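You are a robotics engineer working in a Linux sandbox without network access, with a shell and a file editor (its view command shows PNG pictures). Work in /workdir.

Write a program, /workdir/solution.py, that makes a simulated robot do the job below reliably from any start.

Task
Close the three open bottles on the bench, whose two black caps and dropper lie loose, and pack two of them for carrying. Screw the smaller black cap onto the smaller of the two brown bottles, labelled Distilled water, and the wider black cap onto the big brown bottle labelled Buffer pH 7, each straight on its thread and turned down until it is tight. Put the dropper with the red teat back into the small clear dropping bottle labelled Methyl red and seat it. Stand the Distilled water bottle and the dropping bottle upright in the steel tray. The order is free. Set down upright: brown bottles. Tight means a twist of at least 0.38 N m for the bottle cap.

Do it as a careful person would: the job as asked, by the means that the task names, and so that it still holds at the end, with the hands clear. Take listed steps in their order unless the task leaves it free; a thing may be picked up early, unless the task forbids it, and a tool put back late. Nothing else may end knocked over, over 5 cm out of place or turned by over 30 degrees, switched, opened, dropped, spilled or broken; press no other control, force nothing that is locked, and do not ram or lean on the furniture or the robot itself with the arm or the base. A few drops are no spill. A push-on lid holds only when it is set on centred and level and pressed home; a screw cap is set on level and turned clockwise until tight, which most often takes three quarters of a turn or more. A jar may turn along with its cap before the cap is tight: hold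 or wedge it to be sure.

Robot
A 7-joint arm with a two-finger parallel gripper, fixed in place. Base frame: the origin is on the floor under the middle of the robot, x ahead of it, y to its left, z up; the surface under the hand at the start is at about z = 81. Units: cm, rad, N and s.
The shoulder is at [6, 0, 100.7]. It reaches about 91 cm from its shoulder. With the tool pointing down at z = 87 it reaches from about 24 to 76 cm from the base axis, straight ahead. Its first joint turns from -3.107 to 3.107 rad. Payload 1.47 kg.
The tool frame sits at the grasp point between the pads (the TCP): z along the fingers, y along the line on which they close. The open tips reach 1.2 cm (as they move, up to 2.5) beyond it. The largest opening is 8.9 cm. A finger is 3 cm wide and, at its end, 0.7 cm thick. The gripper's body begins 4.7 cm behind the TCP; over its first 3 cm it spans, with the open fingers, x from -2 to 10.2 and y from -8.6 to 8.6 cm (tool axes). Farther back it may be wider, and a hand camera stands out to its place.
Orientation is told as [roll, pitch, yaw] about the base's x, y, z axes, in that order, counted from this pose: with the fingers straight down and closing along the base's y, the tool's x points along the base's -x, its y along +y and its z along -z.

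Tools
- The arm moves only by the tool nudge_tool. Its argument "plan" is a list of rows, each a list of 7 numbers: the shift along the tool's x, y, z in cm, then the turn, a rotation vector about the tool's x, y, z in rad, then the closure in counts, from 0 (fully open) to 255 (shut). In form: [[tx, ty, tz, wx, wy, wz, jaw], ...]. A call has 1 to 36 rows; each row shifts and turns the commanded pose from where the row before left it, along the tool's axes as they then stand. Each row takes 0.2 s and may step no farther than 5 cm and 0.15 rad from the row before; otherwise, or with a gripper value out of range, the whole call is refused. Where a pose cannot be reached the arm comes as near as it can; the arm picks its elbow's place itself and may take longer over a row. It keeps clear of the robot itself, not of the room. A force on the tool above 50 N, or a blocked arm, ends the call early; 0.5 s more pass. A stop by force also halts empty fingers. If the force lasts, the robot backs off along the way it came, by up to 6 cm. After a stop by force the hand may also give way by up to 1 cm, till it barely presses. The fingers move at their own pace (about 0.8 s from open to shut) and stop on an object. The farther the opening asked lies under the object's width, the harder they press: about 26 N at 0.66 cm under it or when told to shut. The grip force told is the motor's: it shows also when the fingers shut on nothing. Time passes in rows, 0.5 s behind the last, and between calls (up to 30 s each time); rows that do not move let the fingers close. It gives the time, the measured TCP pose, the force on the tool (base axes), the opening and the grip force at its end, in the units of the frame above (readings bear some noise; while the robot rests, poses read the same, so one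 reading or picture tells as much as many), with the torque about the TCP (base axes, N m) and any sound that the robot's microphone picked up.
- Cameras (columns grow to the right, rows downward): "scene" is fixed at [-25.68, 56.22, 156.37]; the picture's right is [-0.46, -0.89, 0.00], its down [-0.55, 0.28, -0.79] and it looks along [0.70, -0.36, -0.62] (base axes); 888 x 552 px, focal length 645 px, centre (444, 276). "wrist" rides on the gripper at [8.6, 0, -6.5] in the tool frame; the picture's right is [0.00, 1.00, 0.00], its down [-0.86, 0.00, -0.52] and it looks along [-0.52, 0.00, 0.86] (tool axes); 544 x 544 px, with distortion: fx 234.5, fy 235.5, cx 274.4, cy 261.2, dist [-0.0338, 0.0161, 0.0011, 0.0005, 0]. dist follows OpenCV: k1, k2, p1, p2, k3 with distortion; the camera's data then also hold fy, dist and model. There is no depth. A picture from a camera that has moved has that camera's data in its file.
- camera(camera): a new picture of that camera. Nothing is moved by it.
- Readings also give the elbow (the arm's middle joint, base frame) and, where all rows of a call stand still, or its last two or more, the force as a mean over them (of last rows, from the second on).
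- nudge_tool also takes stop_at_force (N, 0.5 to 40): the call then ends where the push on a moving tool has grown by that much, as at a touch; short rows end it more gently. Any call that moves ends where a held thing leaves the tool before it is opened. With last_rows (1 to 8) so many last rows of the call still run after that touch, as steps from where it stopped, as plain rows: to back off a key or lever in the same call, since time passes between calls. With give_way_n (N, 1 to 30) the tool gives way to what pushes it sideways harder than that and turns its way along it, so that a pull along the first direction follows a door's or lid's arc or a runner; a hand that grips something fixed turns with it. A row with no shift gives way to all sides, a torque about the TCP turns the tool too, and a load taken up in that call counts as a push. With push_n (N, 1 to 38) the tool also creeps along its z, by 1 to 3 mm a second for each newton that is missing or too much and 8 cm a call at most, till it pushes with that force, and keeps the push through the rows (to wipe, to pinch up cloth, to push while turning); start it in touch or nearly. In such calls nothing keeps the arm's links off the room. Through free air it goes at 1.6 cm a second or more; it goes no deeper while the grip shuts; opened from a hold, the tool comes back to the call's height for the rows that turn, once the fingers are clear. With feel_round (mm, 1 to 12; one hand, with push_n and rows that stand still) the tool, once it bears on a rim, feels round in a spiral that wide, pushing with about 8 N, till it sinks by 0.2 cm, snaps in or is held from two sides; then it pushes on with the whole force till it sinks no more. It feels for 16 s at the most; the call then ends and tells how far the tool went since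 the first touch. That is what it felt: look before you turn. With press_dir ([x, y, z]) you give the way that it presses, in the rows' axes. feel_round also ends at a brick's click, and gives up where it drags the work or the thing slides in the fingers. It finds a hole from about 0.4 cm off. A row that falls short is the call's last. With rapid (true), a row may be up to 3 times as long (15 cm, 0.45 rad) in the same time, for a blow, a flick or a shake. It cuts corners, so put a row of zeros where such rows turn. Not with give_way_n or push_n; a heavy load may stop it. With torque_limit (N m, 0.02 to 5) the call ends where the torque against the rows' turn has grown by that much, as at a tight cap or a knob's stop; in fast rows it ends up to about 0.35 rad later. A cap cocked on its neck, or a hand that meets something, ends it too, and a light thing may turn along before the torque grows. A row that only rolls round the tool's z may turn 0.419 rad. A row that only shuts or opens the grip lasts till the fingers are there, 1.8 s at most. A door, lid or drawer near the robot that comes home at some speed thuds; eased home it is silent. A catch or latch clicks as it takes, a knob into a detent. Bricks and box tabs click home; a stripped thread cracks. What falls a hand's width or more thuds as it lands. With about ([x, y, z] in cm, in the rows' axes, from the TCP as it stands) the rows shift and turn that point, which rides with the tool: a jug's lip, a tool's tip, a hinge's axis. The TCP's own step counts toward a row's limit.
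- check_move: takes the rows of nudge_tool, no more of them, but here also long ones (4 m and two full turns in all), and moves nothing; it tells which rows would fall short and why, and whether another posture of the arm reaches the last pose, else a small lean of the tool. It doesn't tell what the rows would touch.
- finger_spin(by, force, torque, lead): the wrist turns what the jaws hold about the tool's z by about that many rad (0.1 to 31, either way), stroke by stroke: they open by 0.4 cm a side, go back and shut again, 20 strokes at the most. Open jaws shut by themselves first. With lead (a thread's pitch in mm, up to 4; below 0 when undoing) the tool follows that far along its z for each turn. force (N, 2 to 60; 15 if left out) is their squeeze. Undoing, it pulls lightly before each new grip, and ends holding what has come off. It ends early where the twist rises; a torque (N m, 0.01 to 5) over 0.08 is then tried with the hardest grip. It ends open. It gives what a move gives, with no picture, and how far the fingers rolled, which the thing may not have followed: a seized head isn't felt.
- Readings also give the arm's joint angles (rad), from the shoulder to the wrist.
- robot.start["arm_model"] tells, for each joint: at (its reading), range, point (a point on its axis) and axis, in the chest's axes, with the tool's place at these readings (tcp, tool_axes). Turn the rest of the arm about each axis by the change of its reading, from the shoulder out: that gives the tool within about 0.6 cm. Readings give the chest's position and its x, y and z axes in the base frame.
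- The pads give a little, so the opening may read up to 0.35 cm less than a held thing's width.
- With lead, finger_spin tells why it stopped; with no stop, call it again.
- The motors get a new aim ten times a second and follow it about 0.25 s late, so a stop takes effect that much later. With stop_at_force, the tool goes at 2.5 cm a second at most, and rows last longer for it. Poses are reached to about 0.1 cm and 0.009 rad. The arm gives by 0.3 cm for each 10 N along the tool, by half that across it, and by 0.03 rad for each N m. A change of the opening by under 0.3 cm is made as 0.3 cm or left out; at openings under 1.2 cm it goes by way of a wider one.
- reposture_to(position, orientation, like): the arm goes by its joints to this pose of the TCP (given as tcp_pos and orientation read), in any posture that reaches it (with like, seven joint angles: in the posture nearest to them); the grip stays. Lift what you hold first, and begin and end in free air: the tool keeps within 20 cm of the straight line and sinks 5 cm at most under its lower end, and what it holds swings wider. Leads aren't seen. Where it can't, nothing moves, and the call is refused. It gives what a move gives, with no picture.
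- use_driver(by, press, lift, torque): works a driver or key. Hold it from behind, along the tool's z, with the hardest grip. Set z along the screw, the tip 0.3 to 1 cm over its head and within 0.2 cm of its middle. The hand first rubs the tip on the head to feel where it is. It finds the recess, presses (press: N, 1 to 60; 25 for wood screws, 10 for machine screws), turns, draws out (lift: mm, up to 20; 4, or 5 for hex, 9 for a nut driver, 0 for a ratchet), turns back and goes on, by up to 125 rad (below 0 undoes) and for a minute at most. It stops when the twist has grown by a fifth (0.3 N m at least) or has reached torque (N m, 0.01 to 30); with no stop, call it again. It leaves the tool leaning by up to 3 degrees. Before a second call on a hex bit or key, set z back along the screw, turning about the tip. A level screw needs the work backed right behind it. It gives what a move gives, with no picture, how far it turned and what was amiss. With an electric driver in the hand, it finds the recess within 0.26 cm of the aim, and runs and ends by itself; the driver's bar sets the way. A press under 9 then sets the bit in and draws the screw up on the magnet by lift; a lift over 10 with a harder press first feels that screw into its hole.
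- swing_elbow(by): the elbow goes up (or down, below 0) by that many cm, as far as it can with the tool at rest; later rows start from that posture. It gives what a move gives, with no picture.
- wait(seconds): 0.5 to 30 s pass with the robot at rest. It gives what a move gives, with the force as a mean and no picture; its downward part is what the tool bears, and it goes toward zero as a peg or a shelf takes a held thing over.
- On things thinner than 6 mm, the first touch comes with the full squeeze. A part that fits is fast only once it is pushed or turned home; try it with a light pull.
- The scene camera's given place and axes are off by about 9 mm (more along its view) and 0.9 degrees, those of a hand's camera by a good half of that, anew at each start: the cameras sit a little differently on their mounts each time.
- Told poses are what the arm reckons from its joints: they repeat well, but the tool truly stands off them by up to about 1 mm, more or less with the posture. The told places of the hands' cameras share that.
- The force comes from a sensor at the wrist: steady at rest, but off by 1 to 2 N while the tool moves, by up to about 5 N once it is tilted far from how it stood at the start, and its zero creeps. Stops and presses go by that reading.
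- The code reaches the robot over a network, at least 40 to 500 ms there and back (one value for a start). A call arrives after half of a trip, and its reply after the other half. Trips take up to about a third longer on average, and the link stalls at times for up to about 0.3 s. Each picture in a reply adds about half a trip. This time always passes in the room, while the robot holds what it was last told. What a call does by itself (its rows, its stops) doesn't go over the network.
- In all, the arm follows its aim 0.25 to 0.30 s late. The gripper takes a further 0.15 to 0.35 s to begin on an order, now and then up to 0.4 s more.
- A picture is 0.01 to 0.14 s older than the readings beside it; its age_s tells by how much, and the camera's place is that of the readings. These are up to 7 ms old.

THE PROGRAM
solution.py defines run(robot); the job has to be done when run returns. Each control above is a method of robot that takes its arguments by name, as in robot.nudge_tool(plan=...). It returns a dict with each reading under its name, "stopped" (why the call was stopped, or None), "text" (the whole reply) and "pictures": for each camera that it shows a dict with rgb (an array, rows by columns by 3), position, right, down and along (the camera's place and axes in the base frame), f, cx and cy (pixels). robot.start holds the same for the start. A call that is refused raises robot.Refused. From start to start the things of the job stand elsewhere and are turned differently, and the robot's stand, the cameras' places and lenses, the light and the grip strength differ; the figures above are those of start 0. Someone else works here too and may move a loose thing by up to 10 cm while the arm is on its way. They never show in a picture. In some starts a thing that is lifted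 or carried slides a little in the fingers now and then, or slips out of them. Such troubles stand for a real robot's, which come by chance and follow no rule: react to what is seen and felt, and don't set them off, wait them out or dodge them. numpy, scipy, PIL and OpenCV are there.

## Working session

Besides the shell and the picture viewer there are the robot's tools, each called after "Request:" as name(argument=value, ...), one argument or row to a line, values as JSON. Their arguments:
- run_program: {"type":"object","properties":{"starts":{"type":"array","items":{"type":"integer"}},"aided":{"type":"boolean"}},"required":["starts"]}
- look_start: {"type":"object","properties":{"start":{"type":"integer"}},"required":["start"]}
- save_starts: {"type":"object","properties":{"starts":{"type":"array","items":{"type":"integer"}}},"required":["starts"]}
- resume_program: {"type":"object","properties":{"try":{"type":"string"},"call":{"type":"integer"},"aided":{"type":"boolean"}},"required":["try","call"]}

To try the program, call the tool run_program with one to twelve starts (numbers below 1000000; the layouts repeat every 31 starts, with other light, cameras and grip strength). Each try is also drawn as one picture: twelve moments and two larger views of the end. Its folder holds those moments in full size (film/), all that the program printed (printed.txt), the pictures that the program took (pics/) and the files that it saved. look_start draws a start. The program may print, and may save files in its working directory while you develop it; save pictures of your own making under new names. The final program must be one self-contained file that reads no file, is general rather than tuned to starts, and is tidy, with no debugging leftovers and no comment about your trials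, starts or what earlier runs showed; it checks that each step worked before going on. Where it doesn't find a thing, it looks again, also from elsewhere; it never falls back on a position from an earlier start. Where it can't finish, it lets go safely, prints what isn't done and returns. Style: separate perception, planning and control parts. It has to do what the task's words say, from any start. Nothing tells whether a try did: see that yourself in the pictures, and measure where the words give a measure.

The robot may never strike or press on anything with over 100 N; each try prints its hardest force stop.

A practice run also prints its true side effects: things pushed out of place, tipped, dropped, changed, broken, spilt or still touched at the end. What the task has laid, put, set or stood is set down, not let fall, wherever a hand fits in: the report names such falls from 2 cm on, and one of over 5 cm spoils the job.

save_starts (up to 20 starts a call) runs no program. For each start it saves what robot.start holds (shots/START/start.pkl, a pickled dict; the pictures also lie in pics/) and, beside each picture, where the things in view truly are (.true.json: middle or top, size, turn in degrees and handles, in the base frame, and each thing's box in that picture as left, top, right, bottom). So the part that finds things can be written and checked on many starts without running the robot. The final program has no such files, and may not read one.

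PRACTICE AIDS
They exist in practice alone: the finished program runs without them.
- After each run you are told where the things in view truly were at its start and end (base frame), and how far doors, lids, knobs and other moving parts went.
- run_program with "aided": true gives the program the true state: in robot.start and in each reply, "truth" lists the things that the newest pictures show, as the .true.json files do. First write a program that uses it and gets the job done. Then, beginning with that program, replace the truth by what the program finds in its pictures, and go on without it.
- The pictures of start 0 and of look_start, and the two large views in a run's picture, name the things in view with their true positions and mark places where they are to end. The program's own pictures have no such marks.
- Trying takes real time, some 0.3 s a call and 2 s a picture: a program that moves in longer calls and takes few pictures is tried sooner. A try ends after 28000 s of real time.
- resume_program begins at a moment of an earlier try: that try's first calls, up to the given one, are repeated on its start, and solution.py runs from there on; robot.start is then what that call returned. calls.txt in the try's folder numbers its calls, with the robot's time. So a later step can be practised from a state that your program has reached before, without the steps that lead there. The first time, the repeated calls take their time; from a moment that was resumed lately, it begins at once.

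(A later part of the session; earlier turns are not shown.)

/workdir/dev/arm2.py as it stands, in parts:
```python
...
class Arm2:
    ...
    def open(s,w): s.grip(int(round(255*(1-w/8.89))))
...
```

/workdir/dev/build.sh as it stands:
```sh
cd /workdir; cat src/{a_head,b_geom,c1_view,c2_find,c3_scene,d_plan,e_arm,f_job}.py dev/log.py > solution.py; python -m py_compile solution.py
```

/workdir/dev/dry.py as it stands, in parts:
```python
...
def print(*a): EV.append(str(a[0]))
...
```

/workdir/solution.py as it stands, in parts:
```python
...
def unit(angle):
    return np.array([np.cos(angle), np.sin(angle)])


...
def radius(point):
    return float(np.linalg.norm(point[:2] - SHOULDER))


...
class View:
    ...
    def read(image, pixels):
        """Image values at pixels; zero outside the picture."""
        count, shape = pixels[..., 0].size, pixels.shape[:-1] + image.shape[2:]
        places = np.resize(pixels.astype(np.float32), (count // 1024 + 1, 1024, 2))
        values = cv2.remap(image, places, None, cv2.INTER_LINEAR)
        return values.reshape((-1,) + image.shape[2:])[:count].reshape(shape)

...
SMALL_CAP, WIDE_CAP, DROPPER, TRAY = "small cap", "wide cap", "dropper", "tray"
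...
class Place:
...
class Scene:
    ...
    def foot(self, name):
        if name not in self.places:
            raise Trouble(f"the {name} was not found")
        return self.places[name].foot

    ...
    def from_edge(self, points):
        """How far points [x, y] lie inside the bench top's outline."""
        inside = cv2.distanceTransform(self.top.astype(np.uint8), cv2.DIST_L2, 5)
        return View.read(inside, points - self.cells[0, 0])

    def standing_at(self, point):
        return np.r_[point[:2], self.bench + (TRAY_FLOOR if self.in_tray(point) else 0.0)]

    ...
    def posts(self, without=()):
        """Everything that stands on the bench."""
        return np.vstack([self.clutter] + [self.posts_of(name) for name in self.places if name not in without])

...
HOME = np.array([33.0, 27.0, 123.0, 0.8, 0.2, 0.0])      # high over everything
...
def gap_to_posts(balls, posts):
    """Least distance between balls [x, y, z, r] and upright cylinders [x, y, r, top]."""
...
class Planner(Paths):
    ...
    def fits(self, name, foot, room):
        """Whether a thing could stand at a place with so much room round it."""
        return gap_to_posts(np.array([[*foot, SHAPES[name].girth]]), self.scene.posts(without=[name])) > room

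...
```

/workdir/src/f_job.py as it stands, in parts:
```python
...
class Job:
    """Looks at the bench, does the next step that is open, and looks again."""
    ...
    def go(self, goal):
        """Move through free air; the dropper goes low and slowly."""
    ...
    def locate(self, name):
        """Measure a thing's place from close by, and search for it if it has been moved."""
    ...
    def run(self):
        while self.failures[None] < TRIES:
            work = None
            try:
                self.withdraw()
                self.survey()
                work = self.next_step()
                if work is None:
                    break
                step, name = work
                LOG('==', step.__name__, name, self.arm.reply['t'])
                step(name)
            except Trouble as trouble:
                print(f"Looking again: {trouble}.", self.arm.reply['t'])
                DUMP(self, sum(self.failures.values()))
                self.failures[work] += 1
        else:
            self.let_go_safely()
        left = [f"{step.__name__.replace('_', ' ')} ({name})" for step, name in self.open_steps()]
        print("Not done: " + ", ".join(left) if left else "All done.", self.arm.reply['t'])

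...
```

Request:
run_program(
  starts=[404,412,413,414,415,416,417,418,419,420,421,427],
)

```text
start 404: the program ran to its end; ended at 855 s after 401 calls; force stops 0; side effects: none; picture: runs/055_start404/film.png
truly, at the start (base frame, cm): reagent bottle middle [49.1, 13.0, 90.6], turned -180.0 degrees; reagent bottle middle [18.7, 62.3, 92.3], turned 84.0 degrees; dropping bottle middle [33.1, 36.6, 85.2], turned 122.0 degrees; steel tray top [46.6, 55.2, 81.3], turned -45.0 degrees; dropper middle [27.3, 41.4, 82.1], turned -45.0 degrees
truly, at the end (base frame, cm): reagent bottle middle [43.7, 58.2, 91.0], turned -153.0 degrees; reagent bottle middle [18.7, 62.3, 92.3], turned 87.0 degrees; dropping bottle middle [49.3, 50.0, 85.6], turned 43.0 degrees; steel tray top [46.6, 55.2, 81.3], turned -45.0 degrees; bottle cap middle [18.7, 62.3, 102.7], turned -125.0 degrees; bottle cap middle [43.7, 58.2, 99.5], turned 127.0 degrees; dropper middle [49.3, 50.0, 88.2], turned 119.0 degrees; steel tray middle [46.6, 55.2, 83.1], turned -45.0 degrees
truly, parts that move: end socket cover turns from 0 (shut) to 140 (open) degrees: -0 at the start, -0 to -0 on the way, -0 at the end; stirrer plate stir dial turns from 0 (shut) to 180 (open) degrees: 0 at the start, 0 to 0 on the way, 0 at the end; stirrer plate heat dial turns from 270 (shut) to 0 (open) degrees: 270 at the start, 270 to 270 on the way, 270 at the end; end cupboard right drawer slides from 0 (shut) to 360 (open) mm: 0 at the start, 0 to 0 on the way, 0 at the end
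The small cap is on, with a twist of 0.48 N m.
The wide cap is on, with a twist of 0.61 N m.
All done.

start 412: the program ran to its end; ended at 931 s after 430 calls; force stops 0; side effects: none; picture: runs/055_start412/film.png
truly, at the start (base frame, cm): reagent bottle middle [63.2, 10.6, 90.6], turned 149.0 degrees; reagent bottle middle [14.8, 42.4, 92.3], turned 129.0 degrees; dropping bottle middle [37.5, 27.9, 85.2], turned 101.0 degrees; steel tray top [46.7, 41.0, 81.3], turned -45.0 degrees; dropper middle [27.3, 27.3, 82.1], turned -45.0 degrees; bottle cap middle [43.1, 44.6, 82.7], turned -45.0 degrees; steel tray middle [46.7, 41.0, 83.1], turned -45.0 degrees
truly, at the end (base frame, cm): reagent bottle middle [43.7, 44.1, 91.0], turned 167.0 degrees; reagent bottle middle [14.9, 42.3, 92.3], turned 133.0 degrees; dropping bottle middle [49.3, 36.0, 85.6], turned 24.0 degrees; steel tray top [46.7, 41.0, 81.3], turned -45.0 degrees; bottle cap middle [14.9, 42.3, 102.7], turned 50.0 degrees; bottle cap middle [43.7, 44.1, 99.5], turned 106.0 degrees; dropper middle [49.3, 36.0, 88.2], turned 106.0 degrees; steel tray middle [46.7, 41.0, 83.1], turned -45.0 degrees; bath beaker middle [36.0, 67.2, 87.3], turned -75.0 degrees; porcelain pestle middle [47.4, 57.4, 82.3], turned -45.0 degrees
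truly, parts that move: stirrer plate stir dial turns from 0 (shut) to 180 (open) degrees: 0 at the start, 0 to 0 on the way, 0 at the end; end socket cover turns from 0 (shut) to 140 (open) degrees: -0 at the start, -0 to -0 on the way, -0 at the end; stirrer plate heat dial turns from 270 (shut) to 0 (open) degrees: 270 at the start, 270 to 270 on the way, 270 at the end; end cupboard right drawer slides from 0 (shut) to 360 (open) mm: 0 at the start, 0 to 0 on the way, 0 at the end
The small cap is on, with a twist of 0.44 N m.
The wide cap is on, with a twist of 0.64 N m.
Looking again: the thing has slid in the fingers.
All done.

start 413: the program ran to its end; ended at 788 s after 358 calls; force stops 0; side effects: none; picture: runs/055_start413/film.png
truly, at the start (base frame, cm): reagent bottle middle [41.8, 9.6, 90.6], turned 59.0 degrees; reagent bottle middle [22.9, 53.6, 92.3], turned -78.0 degrees; dropping bottle middle [60.2, 13.0, 85.2], turned -44.0 degrees; steel tray top [43.1, 44.6, 81.3], turned -45.0 degrees; dropper middle [23.7, 30.8, 82.1], turned -45.0 degrees; bottle cap middle [45.9, 41.7, 82.7], turned -45.0 degrees; steel tray middle [43.1, 44.6, 83.1], turned -45.0 degrees; bottle cap middle [39.6, 48.1, 82.7], turned -45.0 degrees
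truly, at the end (base frame, cm): reagent bottle middle [40.1, 47.6, 91.0], turned 76.0 degrees; reagent bottle middle [22.8, 53.7, 92.3], turned -81.0 degrees; dropping bottle middle [45.7, 39.6, 85.6], turned -88.0 degrees; bottle cap middle [22.8, 53.7, 102.7], turned 154.0 degrees; bottle cap middle [40.1, 47.6, 99.5], turned 120.0 degrees; dropper middle [45.7, 39.6, 88.2], turned 4.0 degrees; steel tray middle [43.1, 44.6, 83.1], turned -45.0 degrees; porcelain pestle middle [43.9, 60.9, 82.3], turned -45.0 degrees; bath beaker middle [32.5, 70.7, 87.3], turned -75.0 degrees
truly, parts that move: stirrer plate stir dial turns from 0 (shut) to 180 (open) degrees: 0 at the start, 0 to 0 on the way, 0 at the end; stirrer plate heat dial turns from 270 (shut) to 0 (open) degrees: 270 at the start, 270 to 270 on the way, 270 at the end; end socket cover turns from 0 (shut) to 140 (open) degrees: -0 at the start, -0 to -0 on the way, -0 at the end; end cupboard right drawer slides from 0 (shut) to 360 (open) mm: 0 at the start, 0 to 0 on the way, 0 at the end
The small cap is on, with a twist of 0.42 N m.
The wide cap is on, with a twist of 0.52 N m.
All done.

start 414: the program ran to its end; ended at 959 s after 410 calls; force stops 0; side effects: none; picture: runs/055_start414/film.png
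truly, at the start (base frame, cm): reagent bottle middle [37.1, 17.2, 90.6], turned -112.0 degrees; reagent bottle middle [23.4, 63.6, 92.3], turned -51.0 degrees; dropping bottle middle [32.6, 28.8, 85.2], turned -103.0 degrees; steel tray top [43.1, 51.6, 81.3], turned -45.0 degrees; dropper middle [23.7, 37.9, 82.1], turned -45.0 degrees
truly, at the end (base frame, cm): reagent bottle middle [39.9, 54.6, 91.0], turned -89.0 degrees; reagent bottle middle [23.2, 63.8, 92.3], turned -53.0 degrees; dropping bottle middle [45.7, 46.5, 85.6], turned 178.0 degrees; steel tray top [43.1, 51.6, 81.3], turned -45.0 degrees; bottle cap middle [39.9, 54.6, 99.5], turned 133.0 degrees; bottle cap middle [23.2, 63.8, 102.7], turned -123.0 degrees; dropper middle [45.7, 46.5, 88.2], turned 115.0 degrees; steel tray middle [43.1, 51.6, 83.1], turned -45.0 degrees
truly, parts that move: stirrer plate stir dial turns from 0 (shut) to 180 (open) degrees: 0 at the start, 0 to 0 on the way, 0 at the end; stirrer plate heat dial turns from 270 (shut) to 0 (open) degrees: 270 at the start, 270 to 270 on the way, 270 at the end; end socket cover turns from 0 (shut) to 140 (open) degrees: -0 at the start, -0 to -0 on the way, -0 at the end; end cupboard right drawer slides from 0 (shut) to 360 (open) mm: 0 at the start, 0 to 0 on the way, 0 at the end
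The small cap is on, with a twist of 0.43 N m.
The wide cap is on, with a twist of 0.53 N m.
All done.

start 415: the program ran to its end; ended at 743 s after 349 calls; force stops 0; side effects: none; picture: runs/055_start415/film.png
truly, at the start (base frame, cm): reagent bottle middle [31.4, 28.2, 90.6], turned 15.0 degrees; reagent bottle middle [8.5, 45.9, 92.3], turned 74.0 degrees; dropping bottle middle [53.1, 25.3, 85.2], turned 50.0 degrees; steel tray top [43.1, 51.6, 81.3], turned -45.0 degrees
truly, at the end (base frame, cm): reagent bottle middle [40.0, 54.7, 91.0], turned 0.0 degrees; reagent bottle middle [8.6, 45.9, 92.3], turned 74.0 degrees; dropping bottle middle [45.7, 46.6, 85.6], turned -4.0 degrees; bottle cap middle [8.6, 45.9, 102.7], turned -103.0 degrees; bottle cap middle [40.0, 54.7, 99.5], turned 98.0 degrees; dropper middle [45.7, 46.6, 88.2], turned 122.0 degrees; steel tray middle [43.1, 51.6, 83.1], turned -45.0 degrees
truly, parts that move: end socket cover turns from 0 (shut) to 140 (open) degrees: -0 at the start, -0 to -0 on the way, -0 at the end; stirrer plate stir dial turns from 0 (shut) to 180 (open) degrees: 0 at the start, 0 to 0 on the way, 0 at the end; end cupboard right drawer slides from 0 (shut) to 360 (open) mm: 0 at the start, 0 to 0 on the way, 0 at the end
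The small cap is on, with a twist of 0.44 N m.
The wide cap is on, with a twist of 0.58 N m.
All done.

start 416: the program ran to its end; ended at 806 s after 408 calls; force stops 0; side effects: none; picture: runs/055_start416/film.png
truly, at the start (base frame, cm): reagent bottle middle [26.7, 20.6, 90.6], turned -161.0 degrees; reagent bottle middle [10.8, 57.5, 92.3], turned 31.0 degrees; dropping bottle middle [62.4, 34.4, 85.2], turned -75.0 degrees; steel tray top [39.6, 48.1, 81.3], turned -45.0 degrees; dropper middle [20.2, 34.4, 82.1], turned -45.0 degrees; bottle cap middle [36.1, 51.6, 82.7], turned -45.0 degrees; bottle cap middle [42.4, 45.3, 82.7], turned -45.0 degrees; steel tray middle [39.6, 48.1, 83.1], turned -45.0 degrees
truly, at the end (base frame, cm): reagent bottle middle [36.9, 51.0, 91.0], turned 171.0 degrees; reagent bottle middle [10.8, 57.5, 92.3], turned 23.0 degrees; dropping bottle middle [42.3, 43.1, 85.6], turned -138.0 degrees; bottle cap middle [36.9, 51.0, 99.5], turned 96.0 degrees; bottle cap middle [10.8, 57.5, 102.7], turned -138.0 degrees; dropper middle [42.3, 43.0, 88.3], turned 9.0 degrees; steel tray middle [39.6, 48.1, 83.1], turned -45.0 degrees; porcelain pestle middle [40.4, 64.4, 82.3], turned -45.0 degrees; bath beaker middle [29.0, 74.2, 87.3], turned -75.0 degrees
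truly, parts that move: end cupboard right drawer slides from 0 (shut) to 360 (open) mm: 0 at the start, 0 to 0 on the way, 0 at the end; end socket cover turns from 0 (shut) to 140 (open) degrees: -0 at the start, -0 to -0 on the way, -0 at the end; stirrer plate stir dial turns from 0 (shut) to 180 (open) degrees: 0 at the start, 0 to 0 on the way, 0 at the end; stirrer plate heat dial turns from 270 (shut) to 0 (open) degrees: 270 at the start, 270 to 270 on the way, 270 at the end
The small cap is on, with a twist of 0.43 N m.
The wide cap is on, with a twist of 0.54 N m.
Looking again: the thing has slid in the fingers.
All done.

start 417: the program ran to its end; ended at 877 s after 388 calls; force stops 0; side effects: none; picture: runs/055_start417/film.png
truly, at the start (base frame, cm): reagent bottle middle [24.5, 25.1, 90.6], turned -70.0 degrees; reagent bottle middle [11.6, 66.8, 92.3], turned -25.0 degrees; dropping bottle middle [62.9, 36.8, 85.2], turned -103.0 degrees; steel tray top [39.6, 48.1, 81.3], turned -45.0 degrees; dropper middle [20.2, 34.4, 82.1], turned -45.0 degrees
truly, at the end (base frame, cm): reagent bottle middle [36.6, 51.1, 91.0], turned -83.0 degrees; reagent bottle middle [11.6, 66.8, 92.3], turned -25.0 degrees; dropping bottle middle [42.2, 43.0, 85.6], turned -161.0 degrees; steel tray top [39.6, 48.1, 81.3], turned -45.0 degrees; bottle cap middle [36.6, 51.1, 99.5], turned 121.0 degrees; dropper middle [42.2, 43.0, 88.2], turned 109.0 degrees; bottle cap middle [11.6, 66.8, 102.7], turned -105.0 degrees; steel tray middle [39.6, 48.1, 83.1], turned -45.0 degrees; porcelain pestle middle [40.4, 64.4, 82.3], turned -45.0 degrees; bath beaker middle [29.0, 74.2, 87.3], turned -75.0 degrees
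truly, parts that move: end socket cover turns from 0 (shut) to 140 (open) degrees: -0 at the start, -0 to -0 on the way, -0 at the end; stirrer plate heat dial turns from 270 (shut) to 0 (open) degrees: 270 at the start, 270 to 270 on the way, 270 at the end; stirrer plate stir dial turns from 0 (shut) to 180 (open) degrees: 0 at the start, 0 to 0 on the way, 0 at the end; end cupboard right drawer slides from 0 (shut) to 360 (open) mm: 0 at the start, 0 to 0 on the way, 0 at the end
The small cap is on, with a twist of 0.46 N m.
The wide cap is on, with a twist of 0.57 N m.
All done.

start 418: the program ran to its end; ended at 748 s after 343 calls; force stops 0; side effects: none; picture: runs/055_start418/film.png
truly, at the start (base frame, cm): reagent bottle middle [47.7, 16.1, 90.6], turned 56.0 degrees; reagent bottle middle [11.2, 48.9, 92.3], turned -131.0 degrees; dropping bottle middle [55.4, -0.7, 85.2], turned 69.0 degrees; steel tray top [46.6, 48.1, 81.3], turned -45.0 degrees
truly, at the end (base frame, cm): reagent bottle middle [43.6, 51.2, 91.0], turned 77.0 degrees; reagent bottle middle [11.0, 49.0, 92.3], turned -133.0 degrees; dropping bottle middle [49.1, 43.3, 85.6], turned 38.0 degrees; bottle cap middle [43.6, 51.2, 99.5], turned 113.0 degrees; dropper middle [49.1, 43.3, 88.2], turned 124.0 degrees; steel tray middle [46.7, 48.1, 83.1], turned -45.0 degrees
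truly, parts that move: end socket cover turns from 0 (shut) to 140 (open) degrees: -0 at the start, -0 to -0 on the way, -0 at the end; stirrer plate stir dial turns from 0 (shut) to 180 (open) degrees: 0 at the start, 0 to 0 on the way, 0 at the end; stirrer plate heat dial turns from 270 (shut) to 0 (open) degrees: 270 at the start, 270 to 270 on the way, 270 at the end; end cupboard right drawer slides from 0 (shut) to 360 (open) mm: 0 at the start, 0 to 0 on the way, 0 at the end
The small cap is on, with a twist of 0.46 N m.
The wide cap is on, with a twist of 0.54 N m.
All done.

start 419: the program ran to its end; ended at 680 s after 331 calls; force stops 0; side effects: none; picture: runs/055_start419/film.png
truly, at the start (base frame, cm): reagent bottle middle [49.8, 11.7, 90.6], turned -55.0 degrees; reagent bottle middle [21.6, 60.7, 92.3], turned -22.0 degrees; dropping bottle middle [59.5, 18.0, 85.2], turned 1.0 degrees; steel tray top [46.7, 48.1, 81.3], turned -45.0 degrees; dropper middle [27.3, 34.4, 82.1], turned -45.0 degrees
truly, at the end (base frame, cm): reagent bottle middle [43.6, 51.2, 91.0], turned -20.0 degrees; reagent bottle middle [21.6, 60.7, 92.3], turned -19.0 degrees; dropping bottle middle [49.2, 43.1, 85.6], turned -48.0 degrees; bottle cap middle [43.6, 51.2, 99.5], turned 120.0 degrees; bottle cap middle [21.6, 60.7, 102.7], turned 75.0 degrees; dropper middle [49.2, 43.1, 88.2], turned 111.0 degrees; steel tray middle [46.7, 48.1, 83.1], turned -45.0 degrees
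truly, parts that move: end cupboard right drawer slides from 0 (shut) to 360 (open) mm: 0 at the start, 0 to 0 on the way, 0 at the end; end socket cover turns from 0 (shut) to 140 (open) degrees: -0 at the start, -0 to -0 on the way, -0 at the end; stirrer plate stir dial turns from 0 (shut) to 180 (open) degrees: 0 at the start, 0 to 0 on the way, 0 at the end; stirrer plate heat dial turns from 270 (shut) to 0 (open) degrees: 270 at the start, 270 to 270 on the way, 270 at the end
The small cap is on, with a twist of 0.49 N m.
The wide cap is on, with a twist of 0.61 N m.
All done.

start 420: the program ran to its end; ended at 736 s after 335 calls; force stops 0; side effects: none; picture: runs/055_start420/film.png
truly, at the start (base frame, cm): reagent bottle middle [40.1, 15.6, 90.6], turned -84.0 degrees; reagent bottle middle [15.5, 53.2, 92.3], turned -87.0 degrees; dropping bottle middle [51.7, 21.3, 85.2], turned 148.0 degrees; steel tray top [46.6, 48.1, 81.3], turned -45.0 degrees
truly, at the end (base frame, cm): reagent bottle middle [43.5, 51.1, 91.0], turned -59.0 degrees; reagent bottle middle [15.4, 53.2, 92.3], turned -87.0 degrees; dropping bottle middle [49.1, 42.9, 85.6], turned 93.0 degrees; steel tray top [46.7, 48.1, 81.3], turned -45.0 degrees; bottle cap middle [43.5, 51.1, 99.5], turned 137.0 degrees; dropper middle [49.1, 42.9, 88.2], turned 117.0 degrees; steel tray middle [46.7, 48.1, 83.1], turned -45.0 degrees
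truly, parts that move: end socket cover turns from 0 (shut) to 140 (open) degrees: -0 at the start, -0 to -0 on the way, -0 at the end; stirrer plate stir dial turns from 0 (shut) to 180 (open) degrees: 0 at the start, 0 to 0 on the way, 0 at the end; stirrer plate heat dial turns from 270 (shut) to 0 (open) degrees: 270 at the start, 270 to 270 on the way, 270 at the end; end cupboard right drawer slides from 0 (shut) to 360 (open) mm: 0 at the start, 0 to 0 on the way, 0 at the end
The small cap is on, with a twist of 0.42 N m.
The wide cap is on, with a twist of 0.53 N m.
All done.

start 421: the program ran to its end; ended at 823 s after 341 calls; force stops 0; side effects: none; picture: runs/055_start421/film.png
truly, at the start (base frame, cm): reagent bottle middle [41.8, 5.6, 90.6], turned 39.0 degrees; reagent bottle middle [7.1, 40.5, 92.3], turned -178.0 degrees; dropping bottle middle [34.8, 13.6, 85.2], turned 43.0 degrees; steel tray top [43.1, 44.6, 81.3], turned -45.0 degrees; dropper middle [23.7, 30.8, 82.1], turned -45.0 degrees
truly, at the end (base frame, cm): reagent bottle middle [40.0, 47.8, 91.0], turned 56.0 degrees; reagent bottle middle [7.2, 40.5, 92.3], turned -176.0 degrees; dropping bottle middle [45.6, 39.5, 85.6], turned -12.0 degrees; steel tray top [43.1, 44.6, 81.3], turned -45.0 degrees; bottle cap middle [40.0, 47.8, 99.5], turned 108.0 degrees; bottle cap middle [7.2, 40.5, 102.7], turned -172.0 degrees; dropper middle [45.6, 39.5, 88.2], turned 117.0 degrees; steel tray middle [43.1, 44.6, 83.1], turned -45.0 degrees; porcelain pestle middle [43.9, 60.9, 82.3], turned -45.0 degrees; bath beaker middle [32.5, 70.7, 87.3], turned -75.0 degrees
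truly, parts that move: stirrer plate stir dial turns from 0 (shut) to 180 (open) degrees: 0 at the start, 0 to 0 on the way, 0 at the end; end socket cover turns from 0 (shut) to 140 (open) degrees: -0 at the start, -0 to -0 on the way, -0 at the end; end cupboard right drawer slides from 0 (shut) to 360 (open) mm: 0 at the start, 0 to 0 on the way, 0 at the end; stirrer plate heat dial turns from 270 (shut) to 0 (open) degrees: 270 at the start, 270 to 270 on the way, 270 at the end
The small cap is on, with a twist of 0.45 N m.
The wide cap is on, with a twist of 0.60 N m.
All done.

start 427: the program ran to its end; ended at 833 s after 399 calls; force stops 0; side effects: none; picture: runs/055_start427/film.png
truly, at the start (base frame, cm): reagent bottle middle [49.5, 22.9, 90.6], turned 36.0 degrees; reagent bottle middle [14.9, 63.3, 92.3], turned -85.0 degrees; dropping bottle middle [37.6, 23.8, 85.2], turned -42.0 degrees; steel tray top [46.6, 55.2, 81.3], turned -45.0 degrees; dropper middle [27.3, 41.4, 82.1], turned -45.0 degrees
truly, at the end (base frame, cm): reagent bottle middle [43.6, 58.2, 91.0], turned 55.0 degrees; reagent bottle middle [15.3, 65.5, 92.3], turned -76.0 degrees; dropping bottle middle [49.2, 50.0, 85.6], turned -91.0 degrees; steel tray top [46.6, 55.2, 81.3], turned -45.0 degrees; bottle cap middle [43.6, 58.2, 99.5], turned 132.0 degrees; bottle cap middle [15.3, 65.5, 102.7], turned -107.0 degrees; dropper middle [49.2, 50.0, 88.2], turned 134.0 degrees; steel tray middle [46.6, 55.2, 83.1], turned -45.0 degrees
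truly, parts that move: end socket cover turns from 0 (shut) to 140 (open) degrees: -0 at the start, -0 to -0 on the way, -0 at the end; stirrer plate stir dial turns from 0 (shut) to 180 (open) degrees: 0 at the start, 0 to 0 on the way, 0 at the end; stirrer plate heat dial turns from 270 (shut) to 0 (open) degrees: 270 at the start, 270 to 270 on the way, 270 at the end; end cupboard right drawer slides from 0 (shut) to 360 (open) mm: 0 at the start, 0 to 0 on the way, 0 at the end
The small cap is on, with a twist of 0.47 N m.
The wide cap is on, with a twist of 0.62 N m.
All done.
```

```bash
cd /workdir; ls runs/055_start418/film | tail -4; python - <<'E'
import cv2,glob,numpy as np
ims=[]
for r in ('055_start418','055_start420','054_start400','054_start401'):
    f=sorted(glob.glob(f'runs/{r}/film/*'))
    im=cv2.imread(f'runs/{r}/film.png'); im=im[600:1000,0:640]; cv2.putText(im,r,(5,20),0,0.6,(0,255,0),2); ims.append(im)
cv2.imwrite('view/ends.png',np.vstack([np.hstack(ims[:2]),np.hstack(ims[2:])]))
E
```

```text
08_374s.png
09_464s.png
10_612s.png
11_748s.png
```

View /workdir/view/ends.png

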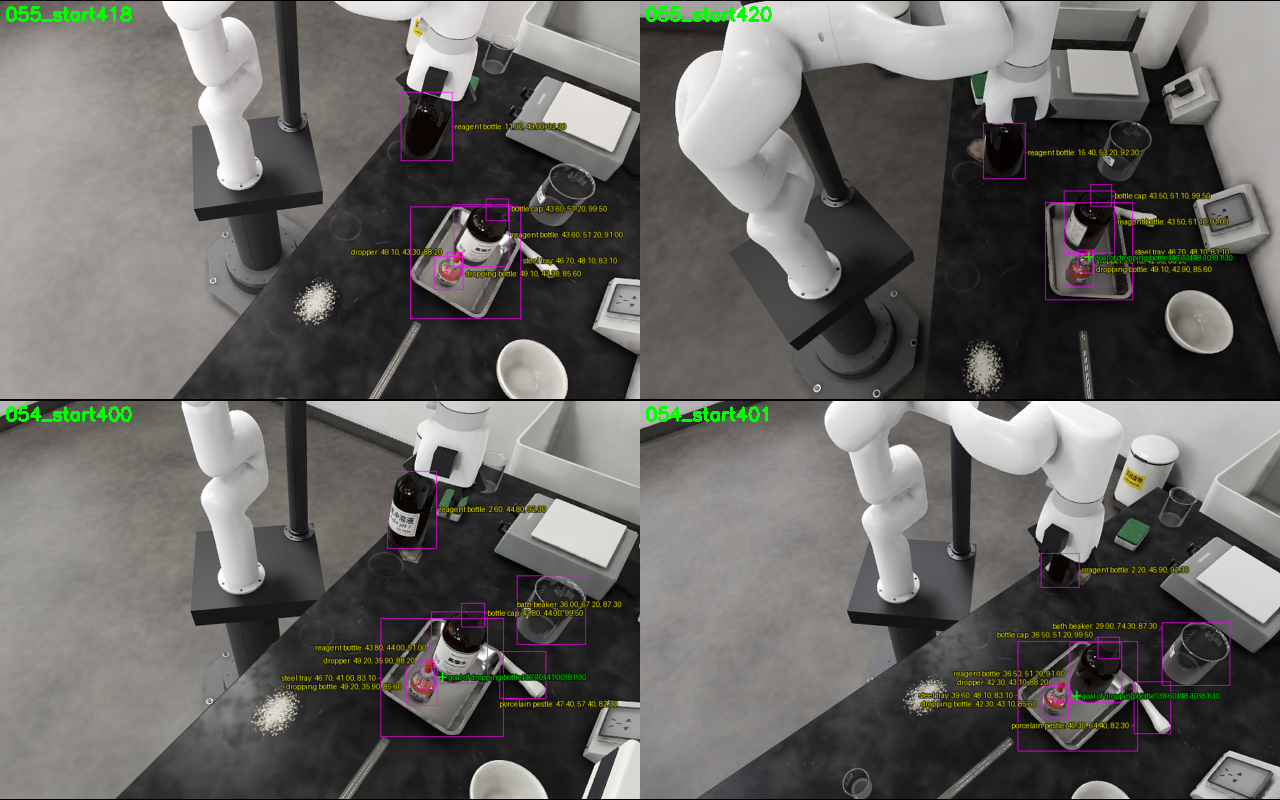

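```bash
cd /workdir; python - <<'E'
import cv2,glob,numpy as np,re
ims=[]
for r in ('055_start418','055_start420','054_start400','054_start401'):
    f=sorted(glob.glob(f'runs/{r}/film/*'))
    for k in (9,10):
        im=cv2.resize(cv2.imread(f[k]),(444,276)) if 0 else cv2.imread(f[k])[30:300,430:760]; cv2.putText(im,r[4:]+' '+f[k].split('_')[-1][:-4],(5,20),0,0.6,(0,255,0),2); ims.append(im)
cv2.imwrite('view/ends.png',np.vstack([np.hstack(ims[:4]),np.hstack(ims[4:])]))
for d in sorted(glob.glob('runs/04[02689]_start*')):
    last={}; out=[]; step=''
    for l in open(d+'/log.txt'):
        if l.startswith('=='): step=l[3:30].strip()
        m=re.match(r'found (.*?) \[\s*([-\d.]+)\s+([-\d.]+)',l)
        if m and float(l.split()[-1])>(0.55 if m[1]=='dropper' else 0):
            p=np.array([float(m[2]),float(m[3])])
            if m[1] in last and np.linalg.norm(p-last[m[1]])>1.5 and m[1][:6] not in step: out.append(f'{m[1]} {np.linalg.norm(p-last[m[1]]):.1f} after {step}')
            last[m[1]]=p
    if out: print(d,out[:3])
E
```

```text
(no output)
```

View /workdir/view/ends.png

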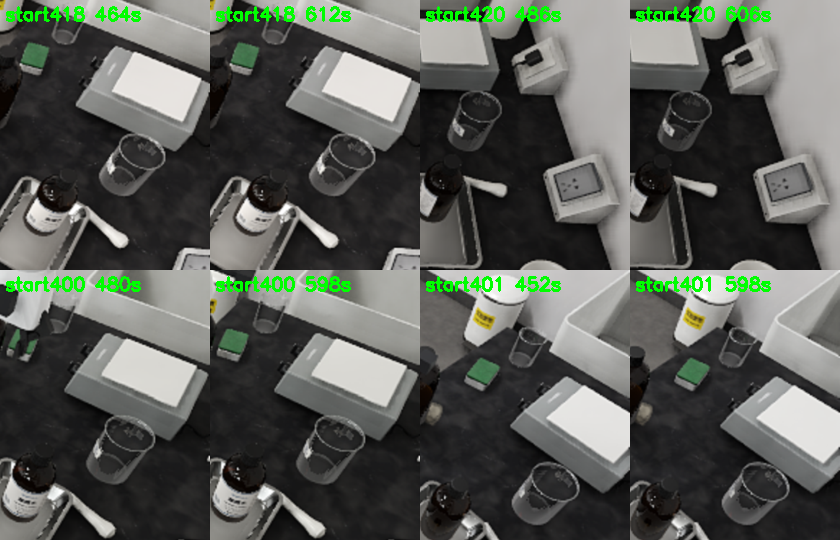

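```bash
cd /workdir; python - <<'E'
import cv2,glob,numpy as np,re
ims=[]
for r in ('055_start418','055_start420','054_start400','054_start401'):
    f=sorted(glob.glob(f'runs/{r}/pics/*wrist.png'))
    for k in (-7,-6):
        im=cv2.resize(cv2.imread(f[k])[:450],None,fx=.6,fy=.6); im=np.uint8(255*(im/255.)**.6); cv2.putText(im,r[4:],(5,20),0,0.6,(0,255,0),2); ims.append(im)
cv2.imwrite('view/ends.png',np.vstack([np.hstack(ims[:4]),np.hstack(ims[4:])]))
E
```

```text
(no output)
```

View /workdir/view/ends.png

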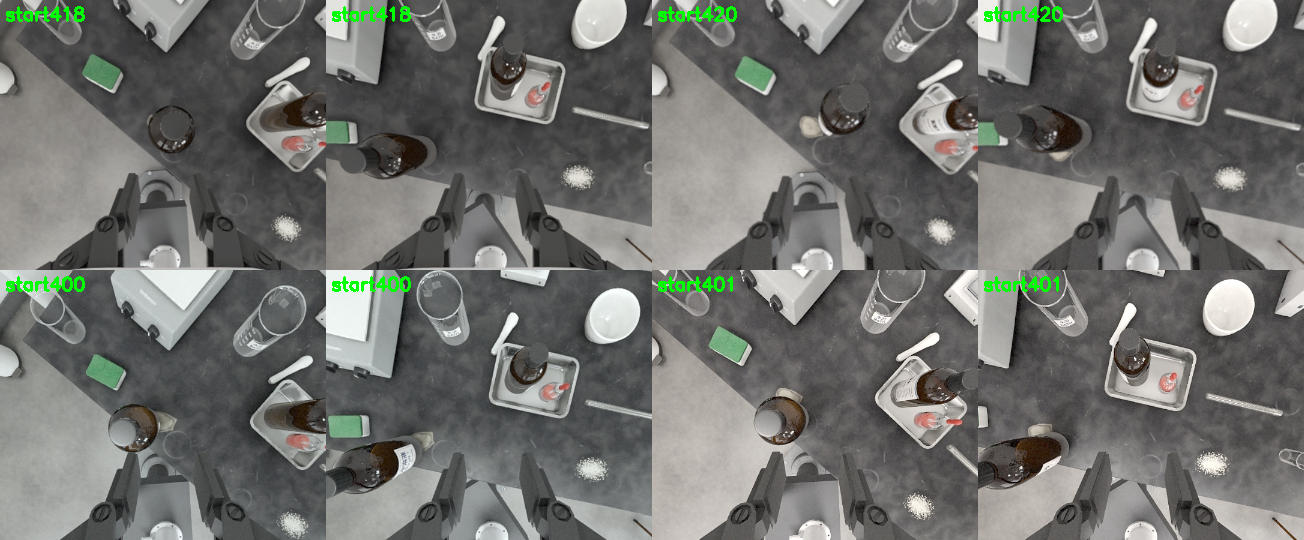

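```bash
cd /workdir; python - <<'E'
def sub(p,a,b):
    s=open(p).read(); assert a in s,(p,a); open(p,'w').write(s.replace(a,b))
sub('src/f_job.py',"""                if work is None:
                    break
""","""                if work is None:
                    self.go(HOME)
                    break
""")
E
cat > dev/exp_moved.py <<'E'

def run(robot):
    job = Job(robot); scene = job.scene; rng = np.random.default_rng(int(abs(robot.start['tcp_pos'][0]) * 100) + int(robot.start['pictures']['wrist']['rgb'].sum()) % 1000)
    seen = Counter(); locate = job.locate
    def corrupt(name, when):
        for _ in range(200):
            d = rng.uniform(1.5, 10) * unit(rng.uniform(0, 6.3)); p = scene.standing_at(scene.foot(name)[:2] + d)
            if radius(p) < 61 and scene.from_edge(p[None, :2])[0] > 3 and (name == DROPPER and gap_to_posts(np.array([[*p, 6.0]]), scene.posts(without=[name])) > 0 or name != DROPPER and job.planner.fits(name, p, 2.0)):
                scene.places[name] = Place(p, scene.places[name].heading); print('WRONG', when, name, d.round(1)); return
    def wrong_locate(name):
        key = (name, name in scene.closed); seen[key] += 1
        if seen[key] == 2 and rng.random() < 0.5: corrupt(name, 'before')
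        locate(name)
        if seen[key] == 1: corrupt(name, 'after')
    job.locate = wrong_locate
    job.run()
E
bash dev/build.sh; cat dev/exp_moved.py >> solution.py
```

```text
(no output)
```

Request:
run_program(
  starts=[408,410,418,420],
  aided=true,
)

```text
start 408: the program ran to its end; ended at 1889 s after 820 calls; force stops 0; side effects: pestle was pushed out of place; picture: runs/056_start408/film.png
truly, at the start (base frame, cm): reagent bottle middle [33.8, 21.7, 90.6], turned -106.0 degrees; reagent bottle middle [12.4, 61.1, 92.3], turned 124.0 degrees; dropping bottle middle [46.9, 5.5, 85.2], turned 51.0 degrees; steel tray top [46.6, 48.1, 81.3], turned -45.0 degrees
truly, at the end (base frame, cm): reagent bottle middle [43.8, 51.2, 91.0], turned -99.0 degrees; reagent bottle middle [12.4, 61.2, 92.3], turned 128.0 degrees; dropping bottle middle [49.3, 43.2, 85.6], turned 13.0 degrees; steel tray top [46.6, 48.1, 81.3], turned -45.0 degrees; bottle cap middle [43.8, 51.2, 99.5], turned 72.0 degrees; dropper middle [49.3, 43.2, 88.2], turned 117.0 degrees; bottle cap middle [12.4, 61.2, 102.7], turned 96.0 degrees
truly, parts that move: end socket cover turns from 0 (shut) to 140 (open) degrees: -0 at the start, -0 to -0 on the way, -0 at the end; stirrer plate stir dial turns from 0 (shut) to 180 (open) degrees: 0 at the start, 0 to 0 on the way, 0 at the end; stirrer plate heat dial turns from 270 (shut) to 0 (open) degrees: 270 at the start, 270 to 270 on the way, 270 at the end; end cupboard right drawer slides from 0 (shut) to 360 (open) mm: 0 at the start, 0 to 0 on the way, 0 at the end
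WRONG after Distilled water bottle [0.1 3.6]
WRONG after small cap [-2.6 -1.9]
WRONG before small cap [-0.6  1.9]
Looking again: the cap has slid in the fingers. 249.5
Looking again: the fingers met something on their way down. 438.9
Looking again: the fingers met something on their way down. 591.2
WRONG after Buffer bottle [ 4.1 -1.5]
WRONG after wide cap [ 4. -7.]
Looking again: the wide cap is no longer where it was. 674.3
WRONG before wide cap [-0.  -3.9]
The wide cap is on, with a twist of 0.59 N m.
WRONG after dropping bottle [ 8.7 -2.7]
WRONG after dropper [ 3.5 -0.5]
Looking again: the dropper is no longer where it was. 978.9
Looking again: the fingers met something on their way down. 1298.4
The small cap is on, with a twist of 0.45 N m.
WRONG after Distilled water bottle [6.1 6.3]
Looking again: the Distilled water bottle is no longer where it was. 1549.8
WRONG before Distilled water bottle [-4.9  1.5]
WRONG after dropping bottle [ 5.4 -4.7]
Looking again: the dropping bottle is no longer where it was. 1745.9
All done. 1888.5

start 410: the program ran to its end; ended at 1610 s after 698 calls; force stops 0; side effects: none; picture: runs/056_start410/film.png
truly, at the start (base frame, cm): reagent bottle middle [52.5, 9.8, 90.6], turned 148.0 degrees; reagent bottle middle [18.6, 51.2, 92.3], turned 144.0 degrees; dropping bottle middle [30.8, 19.9, 85.2], turned -156.0 degrees; steel tray top [46.6, 48.1, 81.3], turned -45.0 degrees
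truly, at the end (base frame, cm): reagent bottle middle [43.5, 51.0, 91.0], turned 176.0 degrees; reagent bottle middle [18.7, 51.1, 92.3], turned 148.0 degrees; dropping bottle middle [49.2, 43.0, 85.6], turned 135.0 degrees; steel tray top [46.7, 48.1, 81.3], turned -45.0 degrees; bottle cap middle [18.7, 51.1, 102.7], turned 113.0 degrees; bottle cap middle [43.5, 51.0, 99.5], turned 128.0 degrees; dropper middle [49.2, 43.0, 88.2], turned 118.0 degrees
truly, parts that move: end socket cover turns from 0 (shut) to 140 (open) degrees: -0 at the start, -0 to -0 on the way, -0 at the end; stirrer plate stir dial turns from 0 (shut) to 180 (open) degrees: 0 at the start, 0 to 0 on the way, 0 at the end; stirrer plate heat dial turns from 270 (shut) to 0 (open) degrees: 270 at the start, 270 to 270 on the way, 270 at the end; end cupboard right drawer slides from 0 (shut) to 360 (open) mm: 0 at the start, 0 to 0 on the way, 0 at the end
WRONG after Distilled water bottle [ 7.5 -5.3]
WRONG after small cap [-3.5 -0.7]
Looking again: the small cap is no longer where it was. 95.5
WRONG before Distilled water bottle [-1.2 -5.7]
WRONG before small cap [-3.2 -0.5]
The small cap is on, with a twist of 0.42 N m.
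WRONG after Buffer bottle [ 4.4 -5.5]
WRONG after wide cap [ 2.5 -6.6]
WRONG before wide cap [-3.2  3.5]
Looking again: the cap did not come to rest on the thread. 658.7
WRONG before Buffer bottle [1.4 3. ]
The wide cap is on, with a twist of 0.59 N m.
WRONG after Distilled water bottle [ 1.9 -8.1]
Looking again: the Distilled water bottle is no longer where it was. 981.6
WRONG before Distilled water bottle [ 4.6 -3.1]
WRONG after dropping bottle [6.7 3.8]
WRONG after dropper [ 2.5 -1.7]
Looking again: the dropper is no longer where it was. 1226.3
WRONG after dropping bottle [2.4 0.3]
Looking again: the dropping bottle is no longer where it was. 1425.7
WRONG before dropping bottle [-3.1  9.2]
All done. 1610.4

start 418: the program ran to its end; ended at 1876 s after 757 calls; force stops 0; side effects: none; picture: runs/056_start418/film.png
truly, at the start (base frame, cm): reagent bottle middle [47.7, 16.1, 90.6], turned 56.0 degrees; reagent bottle middle [11.2, 48.9, 92.3], turned -131.0 degrees; dropping bottle middle [55.4, -0.7, 85.2], turned 69.0 degrees; steel tray top [46.6, 48.1, 81.3], turned -45.0 degrees
truly, at the end (base frame, cm): reagent bottle middle [47.7, 16.1, 90.6], turned 56.0 degrees; reagent bottle middle [11.0, 49.0, 92.3], turned -130.0 degrees; dropping bottle middle [41.9, 50.3, 85.6], turned 123.0 degrees; steel tray top [46.6, 48.1, 81.3], turned -45.0 degrees; bottle cap middle [11.0, 49.0, 102.7], turned 93.0 degrees; dropper middle [41.9, 50.3, 88.2], turned -158.0 degrees; bottle cap middle [38.1, 34.2, 82.3], turned -16.0 degrees
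truly, parts that move: end socket cover turns from 0 (shut) to 140 (open) degrees: -0 at the start, -0 to -0 on the way, -0 at the end; stirrer plate stir dial turns from 0 (shut) to 180 (open) degrees: 0 at the start, 0 to 0 on the way, 0 at the end; stirrer plate heat dial turns from 270 (shut) to 0 (open) degrees: 270 at the start, 270 to 270 on the way, 270 at the end; end cupboard right drawer slides from 0 (shut) to 360 (open) mm: 0 at the start, 0 to 0 on the way, 0 at the end
WRONG after Distilled water bottle [-2.6 -0.9]
WRONG after small cap [-3.  -1.4]
Looking again: the cap did not go over the neck. 466.4
WRONG before Distilled water bottle [1.1 6.7]
Looking again: there is no room to take the small cap. 609.8
Looking again: there is no room to take the small cap. 715.4
WRONG after Buffer bottle [ 4.9 -8.5]
WRONG after wide cap [ 5.4 -8.1]
Looking again: the wide cap is no longer where it was. 830.4
WRONG before wide cap [-0.4 -3.2]
The wide cap is on, with a twist of 0.58 N m.
WRONG after dropping bottle [ 3.7 -1.8]
WRONG after dropper [-5.7 -2.6]
Looking again: the dropper is no longer where it was. 1142.8
Looking again: there is no room to take the small cap. 1369.1
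Looking again: there is no room to take the small cap. 1470.4
Looking again: there is no room to take the small cap. 1572.8
WRONG after dropping bottle [ 1.2 -1.3]
Looking again: the dropping bottle is no longer where it was. 1664.5
WRONG before dropping bottle [4.5 5.5]
Not done: screw cap (Distilled water bottle), pack (Distilled water bottle) 1876.4

start 420: the program ran to its end; ended at 1296 s after 574 calls; force stops 0; side effects: none; picture: runs/056_start420/film.png
truly, at the start (base frame, cm): reagent bottle middle [40.1, 15.6, 90.6], turned -84.0 degrees; reagent bottle middle [15.5, 53.2, 92.3], turned -87.0 degrees; dropping bottle middle [51.7, 21.3, 85.2], turned 148.0 degrees; steel tray top [46.6, 48.1, 81.3], turned -45.0 degrees
truly, at the end (base frame, cm): reagent bottle middle [43.5, 51.1, 91.0], turned -67.0 degrees; reagent bottle middle [15.5, 53.0, 92.3], turned -83.0 degrees; dropping bottle middle [49.1, 43.0, 85.6], turned 94.0 degrees; steel tray top [46.6, 48.1, 81.3], turned -45.0 degrees; bottle cap middle [43.5, 51.1, 99.5], turned 129.0 degrees; bottle cap middle [15.5, 53.0, 102.7], turned 58.0 degrees; dropper middle [49.1, 43.0, 88.2], turned 116.0 degrees
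truly, parts that move: end socket cover turns from 0 (shut) to 140 (open) degrees: -0 at the start, -0 to -0 on the way, -0 at the end; stirrer plate stir dial turns from 0 (shut) to 180 (open) degrees: 0 at the start, 0 to 0 on the way, 0 at the end; stirrer plate heat dial turns from 270 (shut) to 0 (open) degrees: 270 at the start, 270 to 270 on the way, 270 at the end; end cupboard right drawer slides from 0 (shut) to 360 (open) mm: 0 at the start, 0 to 0 on the way, 0 at the end
WRONG after Distilled water bottle [-2.2  7.4]
WRONG after small cap [-3.1  0.1]
Looking again: the small cap is no longer where it was. 88.8
WRONG before Distilled water bottle [-2.4  0.6]
The small cap is on, with a twist of 0.46 N m.
WRONG after Buffer bottle [ 6.7 -0.5]
WRONG after wide cap [ 0.3 -4.1]
Looking again: the wide cap is no longer where it was. 406.5
WRONG before Buffer bottle [0.2 4.2]
The wide cap is on, with a twist of 0.54 N m.
WRONG after Distilled water bottle [-3.4  4.9]
Looking again: the Distilled water bottle is no longer where it was. 716.9
WRONG after dropping bottle [0.4 7.2]
WRONG after dropper [ 0.2 -2.1]
Looking again: the dropper is no longer where it was. 893.0
WRONG before dropper [-3.9  3.7]
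WRONG after dropping bottle [2.4 5.2]
Looking again: the dropping bottle is no longer where it was. 1160.4
All done. 1296.2
```

```bash
cd /workdir; for s in 408 410 418 420; do echo "--- $s"; grep -E "^(measure|WRONG|Looking|vial below|MOVED|took|put back|TEXT)" runs/056_start$s/log.txt | grep -v -E "^measure .* 3 \[" | sed -E 's/Distilled water bottle/WATER/; s/measure (.*) 1 \[[^]]*\]/m1 \1/' | cut -c1-110 | head -38; done
```

```text
--- 408
WRONG after WATER [0.1 3.6]
WRONG after small cap [-2.6 -1.9]
WRONG before small cap [-0.6  1.9]
MOVED small cap
m1 small cap [-0.13 -0.03] 0.21
took 3.36 27.7
m1 small cap [0.   0.05] 0.16
took 3.33 27.6
m1 small cap [0.03 0.22] 0.22
took 3.33 27.4
m1 WATER [-0.1  0.1] 0.27
Looking again: the cap has slid in the fingers. 249.5
put back [0.02 0.04 0.07] [0.1 0.4 0.6]
m1 small cap [0.12 0.18] 0.2
took 3.12 27.7
m1 small cap [-0.31 -0.02] 0.11
Looking again: the fingers met something on their way down. 438.9
m1 small cap [-0.3  -0.25] 0.15
took 3.09 27.6
m1 small cap [ 0.05 -0.1 ] 0.13
Looking again: the fingers met something on their way down. 591.2
WRONG after Buffer bottle [ 4.1 -1.5]
WRONG after wide cap [ 4. -7.]
m1 wide cap [-0.84  1.1 ] 0.01
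Looking again: the wide cap is no longer where it was. 674.3
WRONG before wide cap [-0.  -3.9]
MOVED wide cap
m1 wide cap [0.05 0.  ] 0.32
took 4.29 27.5
m1 wide cap [0.09 0.02] 0.27
took 4.29 27.7
m1 Buffer bottle [-0.05  0.  ] 0.33
WRONG after dropping bottle [ 8.7 -2.7]
WRONG after dropper [ 3.5 -0.5]
m1 dropper [-3.5  0.6] 0.57
Looking again: the dropper is no longer where it was. 978.9
m1 dropper [0.15 0.2 ] 0.89
took 1.44 28.7
--- 410
WRONG after WATER [ 7.5 -5.3]
WRONG after small cap [-3.5 -0.7]
m1 small cap [0.07 0.36] 0.05
Looking again: the small cap is no longer where it was. 95.5
WRONG before WATER [-1.2 -5.7]
MOVED WATER
WRONG before small cap [-3.2 -0.5]
MOVED small cap
m1 small cap [-0.05 -0.05] 0.3
took 3.43 24.7
m1 small cap [ 0.02 -0.05] 0.29
took 3.43 24.3
m1 WATER [0. 0.] 0.32
WRONG after Buffer bottle [ 4.4 -5.5]
WRONG after wide cap [ 2.5 -6.6]
WRONG before wide cap [-3.2  3.5]
MOVED wide cap
m1 wide cap [ 0.02 -0.02] 0.29
took 4.23 24.6
m1 wide cap [0.29 0.02] 0.12
took 4.2 24.9
m1 wide cap [0.07 0.02] 0.18
took 4.2 25.0
m1 Buffer bottle [-0.05  0.05] 0.27
Looking again: the cap did not come to rest on the thread. 658.7
put back [-0.02  0.07 -0.01] [ 0.  -0.5  0.2]
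WRONG before Buffer bottle [1.4 3. ]
MOVED Buffer bottle
m1 wide cap [0.25 0.  ] 0.11
took 4.17 25.1
m1 wide cap [0.1 0. ] 0.2
took 4.17 24.9
m1 Buffer bottle [0.   0.05] 0.38
WRONG after WATER [ 1.9 -8.1]
m1 WATER [-0.47 -0.16] 0.03
Looking again: the WATER is no longer where it was. 981.6
WRONG before WATER [ 4.6 -3.1]
MOVED WATER
--- 418
WRONG after WATER [-2.6 -0.9]
WRONG after small cap [-3.  -1.4]
MOVED small cap
m1 small cap [-0.08 -0.08] 0.18
took 3.35 27.9
m1 small cap [0.08 0.02] 0.13
took 3.35 27.5
m1 small cap [0.05 0.05] 0.2
took 3.35 28.2
m1 WATER [-0.2  0. ] 0.29
Looking again: the cap did not go over the neck. 466.4
put back [ 0.05  0.05 -0.22] [ 0.2 -0.8  0.3]
WRONG before WATER [1.1 6.7]
MOVED WATER
Looking again: there is no room to take the small cap. 609.8
Looking again: there is no room to take the small cap. 715.4
WRONG after Buffer bottle [ 4.9 -8.5]
WRONG after wide cap [ 5.4 -8.1]
m1 wide cap [-0.84  1.08] 0.0
Looking again: the wide cap is no longer where it was. 830.4
WRONG before wide cap [-0.4 -3.2]
MOVED wide cap
m1 wide cap [0.02 0.  ] 0.32
took 4.29 27.2
m1 wide cap [0. 0.] 0.29
took 4.29 27.9
m1 Buffer bottle [-0.1   0.05] 0.34
WRONG after dropping bottle [ 3.7 -1.8]
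WRONG after dropper [-5.7 -2.6]
m1 dropper [-9.6 -1.8] 0.27
Looking again: the dropper is no longer where it was. 1142.8
m1 dropper [0.2  0.15] 0.89
took 1.44 27.5
vial below 0.548658
TEXT 1290.3 stopped in row 28: the force on the tool changed by as much as was asked; the commanded pose now l
Looking again: there is no room to take the small cap. 1369.1
Looking again: there is no room to take the small cap. 1470.4
Looking again: there is no room to take the small cap. 1572.8
--- 420
WRONG after WATER [-2.2  7.4]
WRONG after small cap [-3.1  0.1]
m1 small cap [-0.33  0.65] 0.05
Looking again: the small cap is no longer where it was. 88.8
WRONG before WATER [-2.4  0.6]
MOVED WATER
m1 small cap [-0.05 -0.08] 0.26
took 3.46 27.7
m1 small cap [ 0.  -0.1] 0.26
took 3.46 27.6
m1 WATER [-0.15  0.05] 0.26
WRONG after Buffer bottle [ 6.7 -0.5]
WRONG after wide cap [ 0.3 -4.1]
m1 wide cap [ 0.87 -1.2 ] 0.02
Looking again: the wide cap is no longer where it was. 406.5
WRONG before Buffer bottle [0.2 4.2]
MOVED Buffer bottle
m1 wide cap [ 0.07 -0.02] 0.3
took 4.28 27.7
m1 wide cap [-0.05  0.1 ] 0.27
took 4.28 27.2
m1 Buffer bottle [0.05 0.15] 0.25
WRONG after WATER [-3.4  4.9]
m1 WATER [0.21 1.1 ] 0.05
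Looking again: the WATER is no longer where it was. 716.9
m1 WATER [ 0.1  -0.05] 0.25
took 3.31 28.2
WRONG after dropping bottle [0.4 7.2]
WRONG after dropper [ 0.2 -2.1]
m1 dropper [-0.05  2.25] 0.75
Looking again: the dropper is no longer where it was. 893.0
WRONG before dropper [-3.9  3.7]
MOVED dropper
m1 dropper [0.15 0.25] 0.91
took 1.44 28.1
vial below 0.7589306
TEXT 1093.8 stopped in row 29: the force on the tool changed by as much as was asked; the commanded pose now l
WRONG after dropping bottle [2.4 5.2]
```

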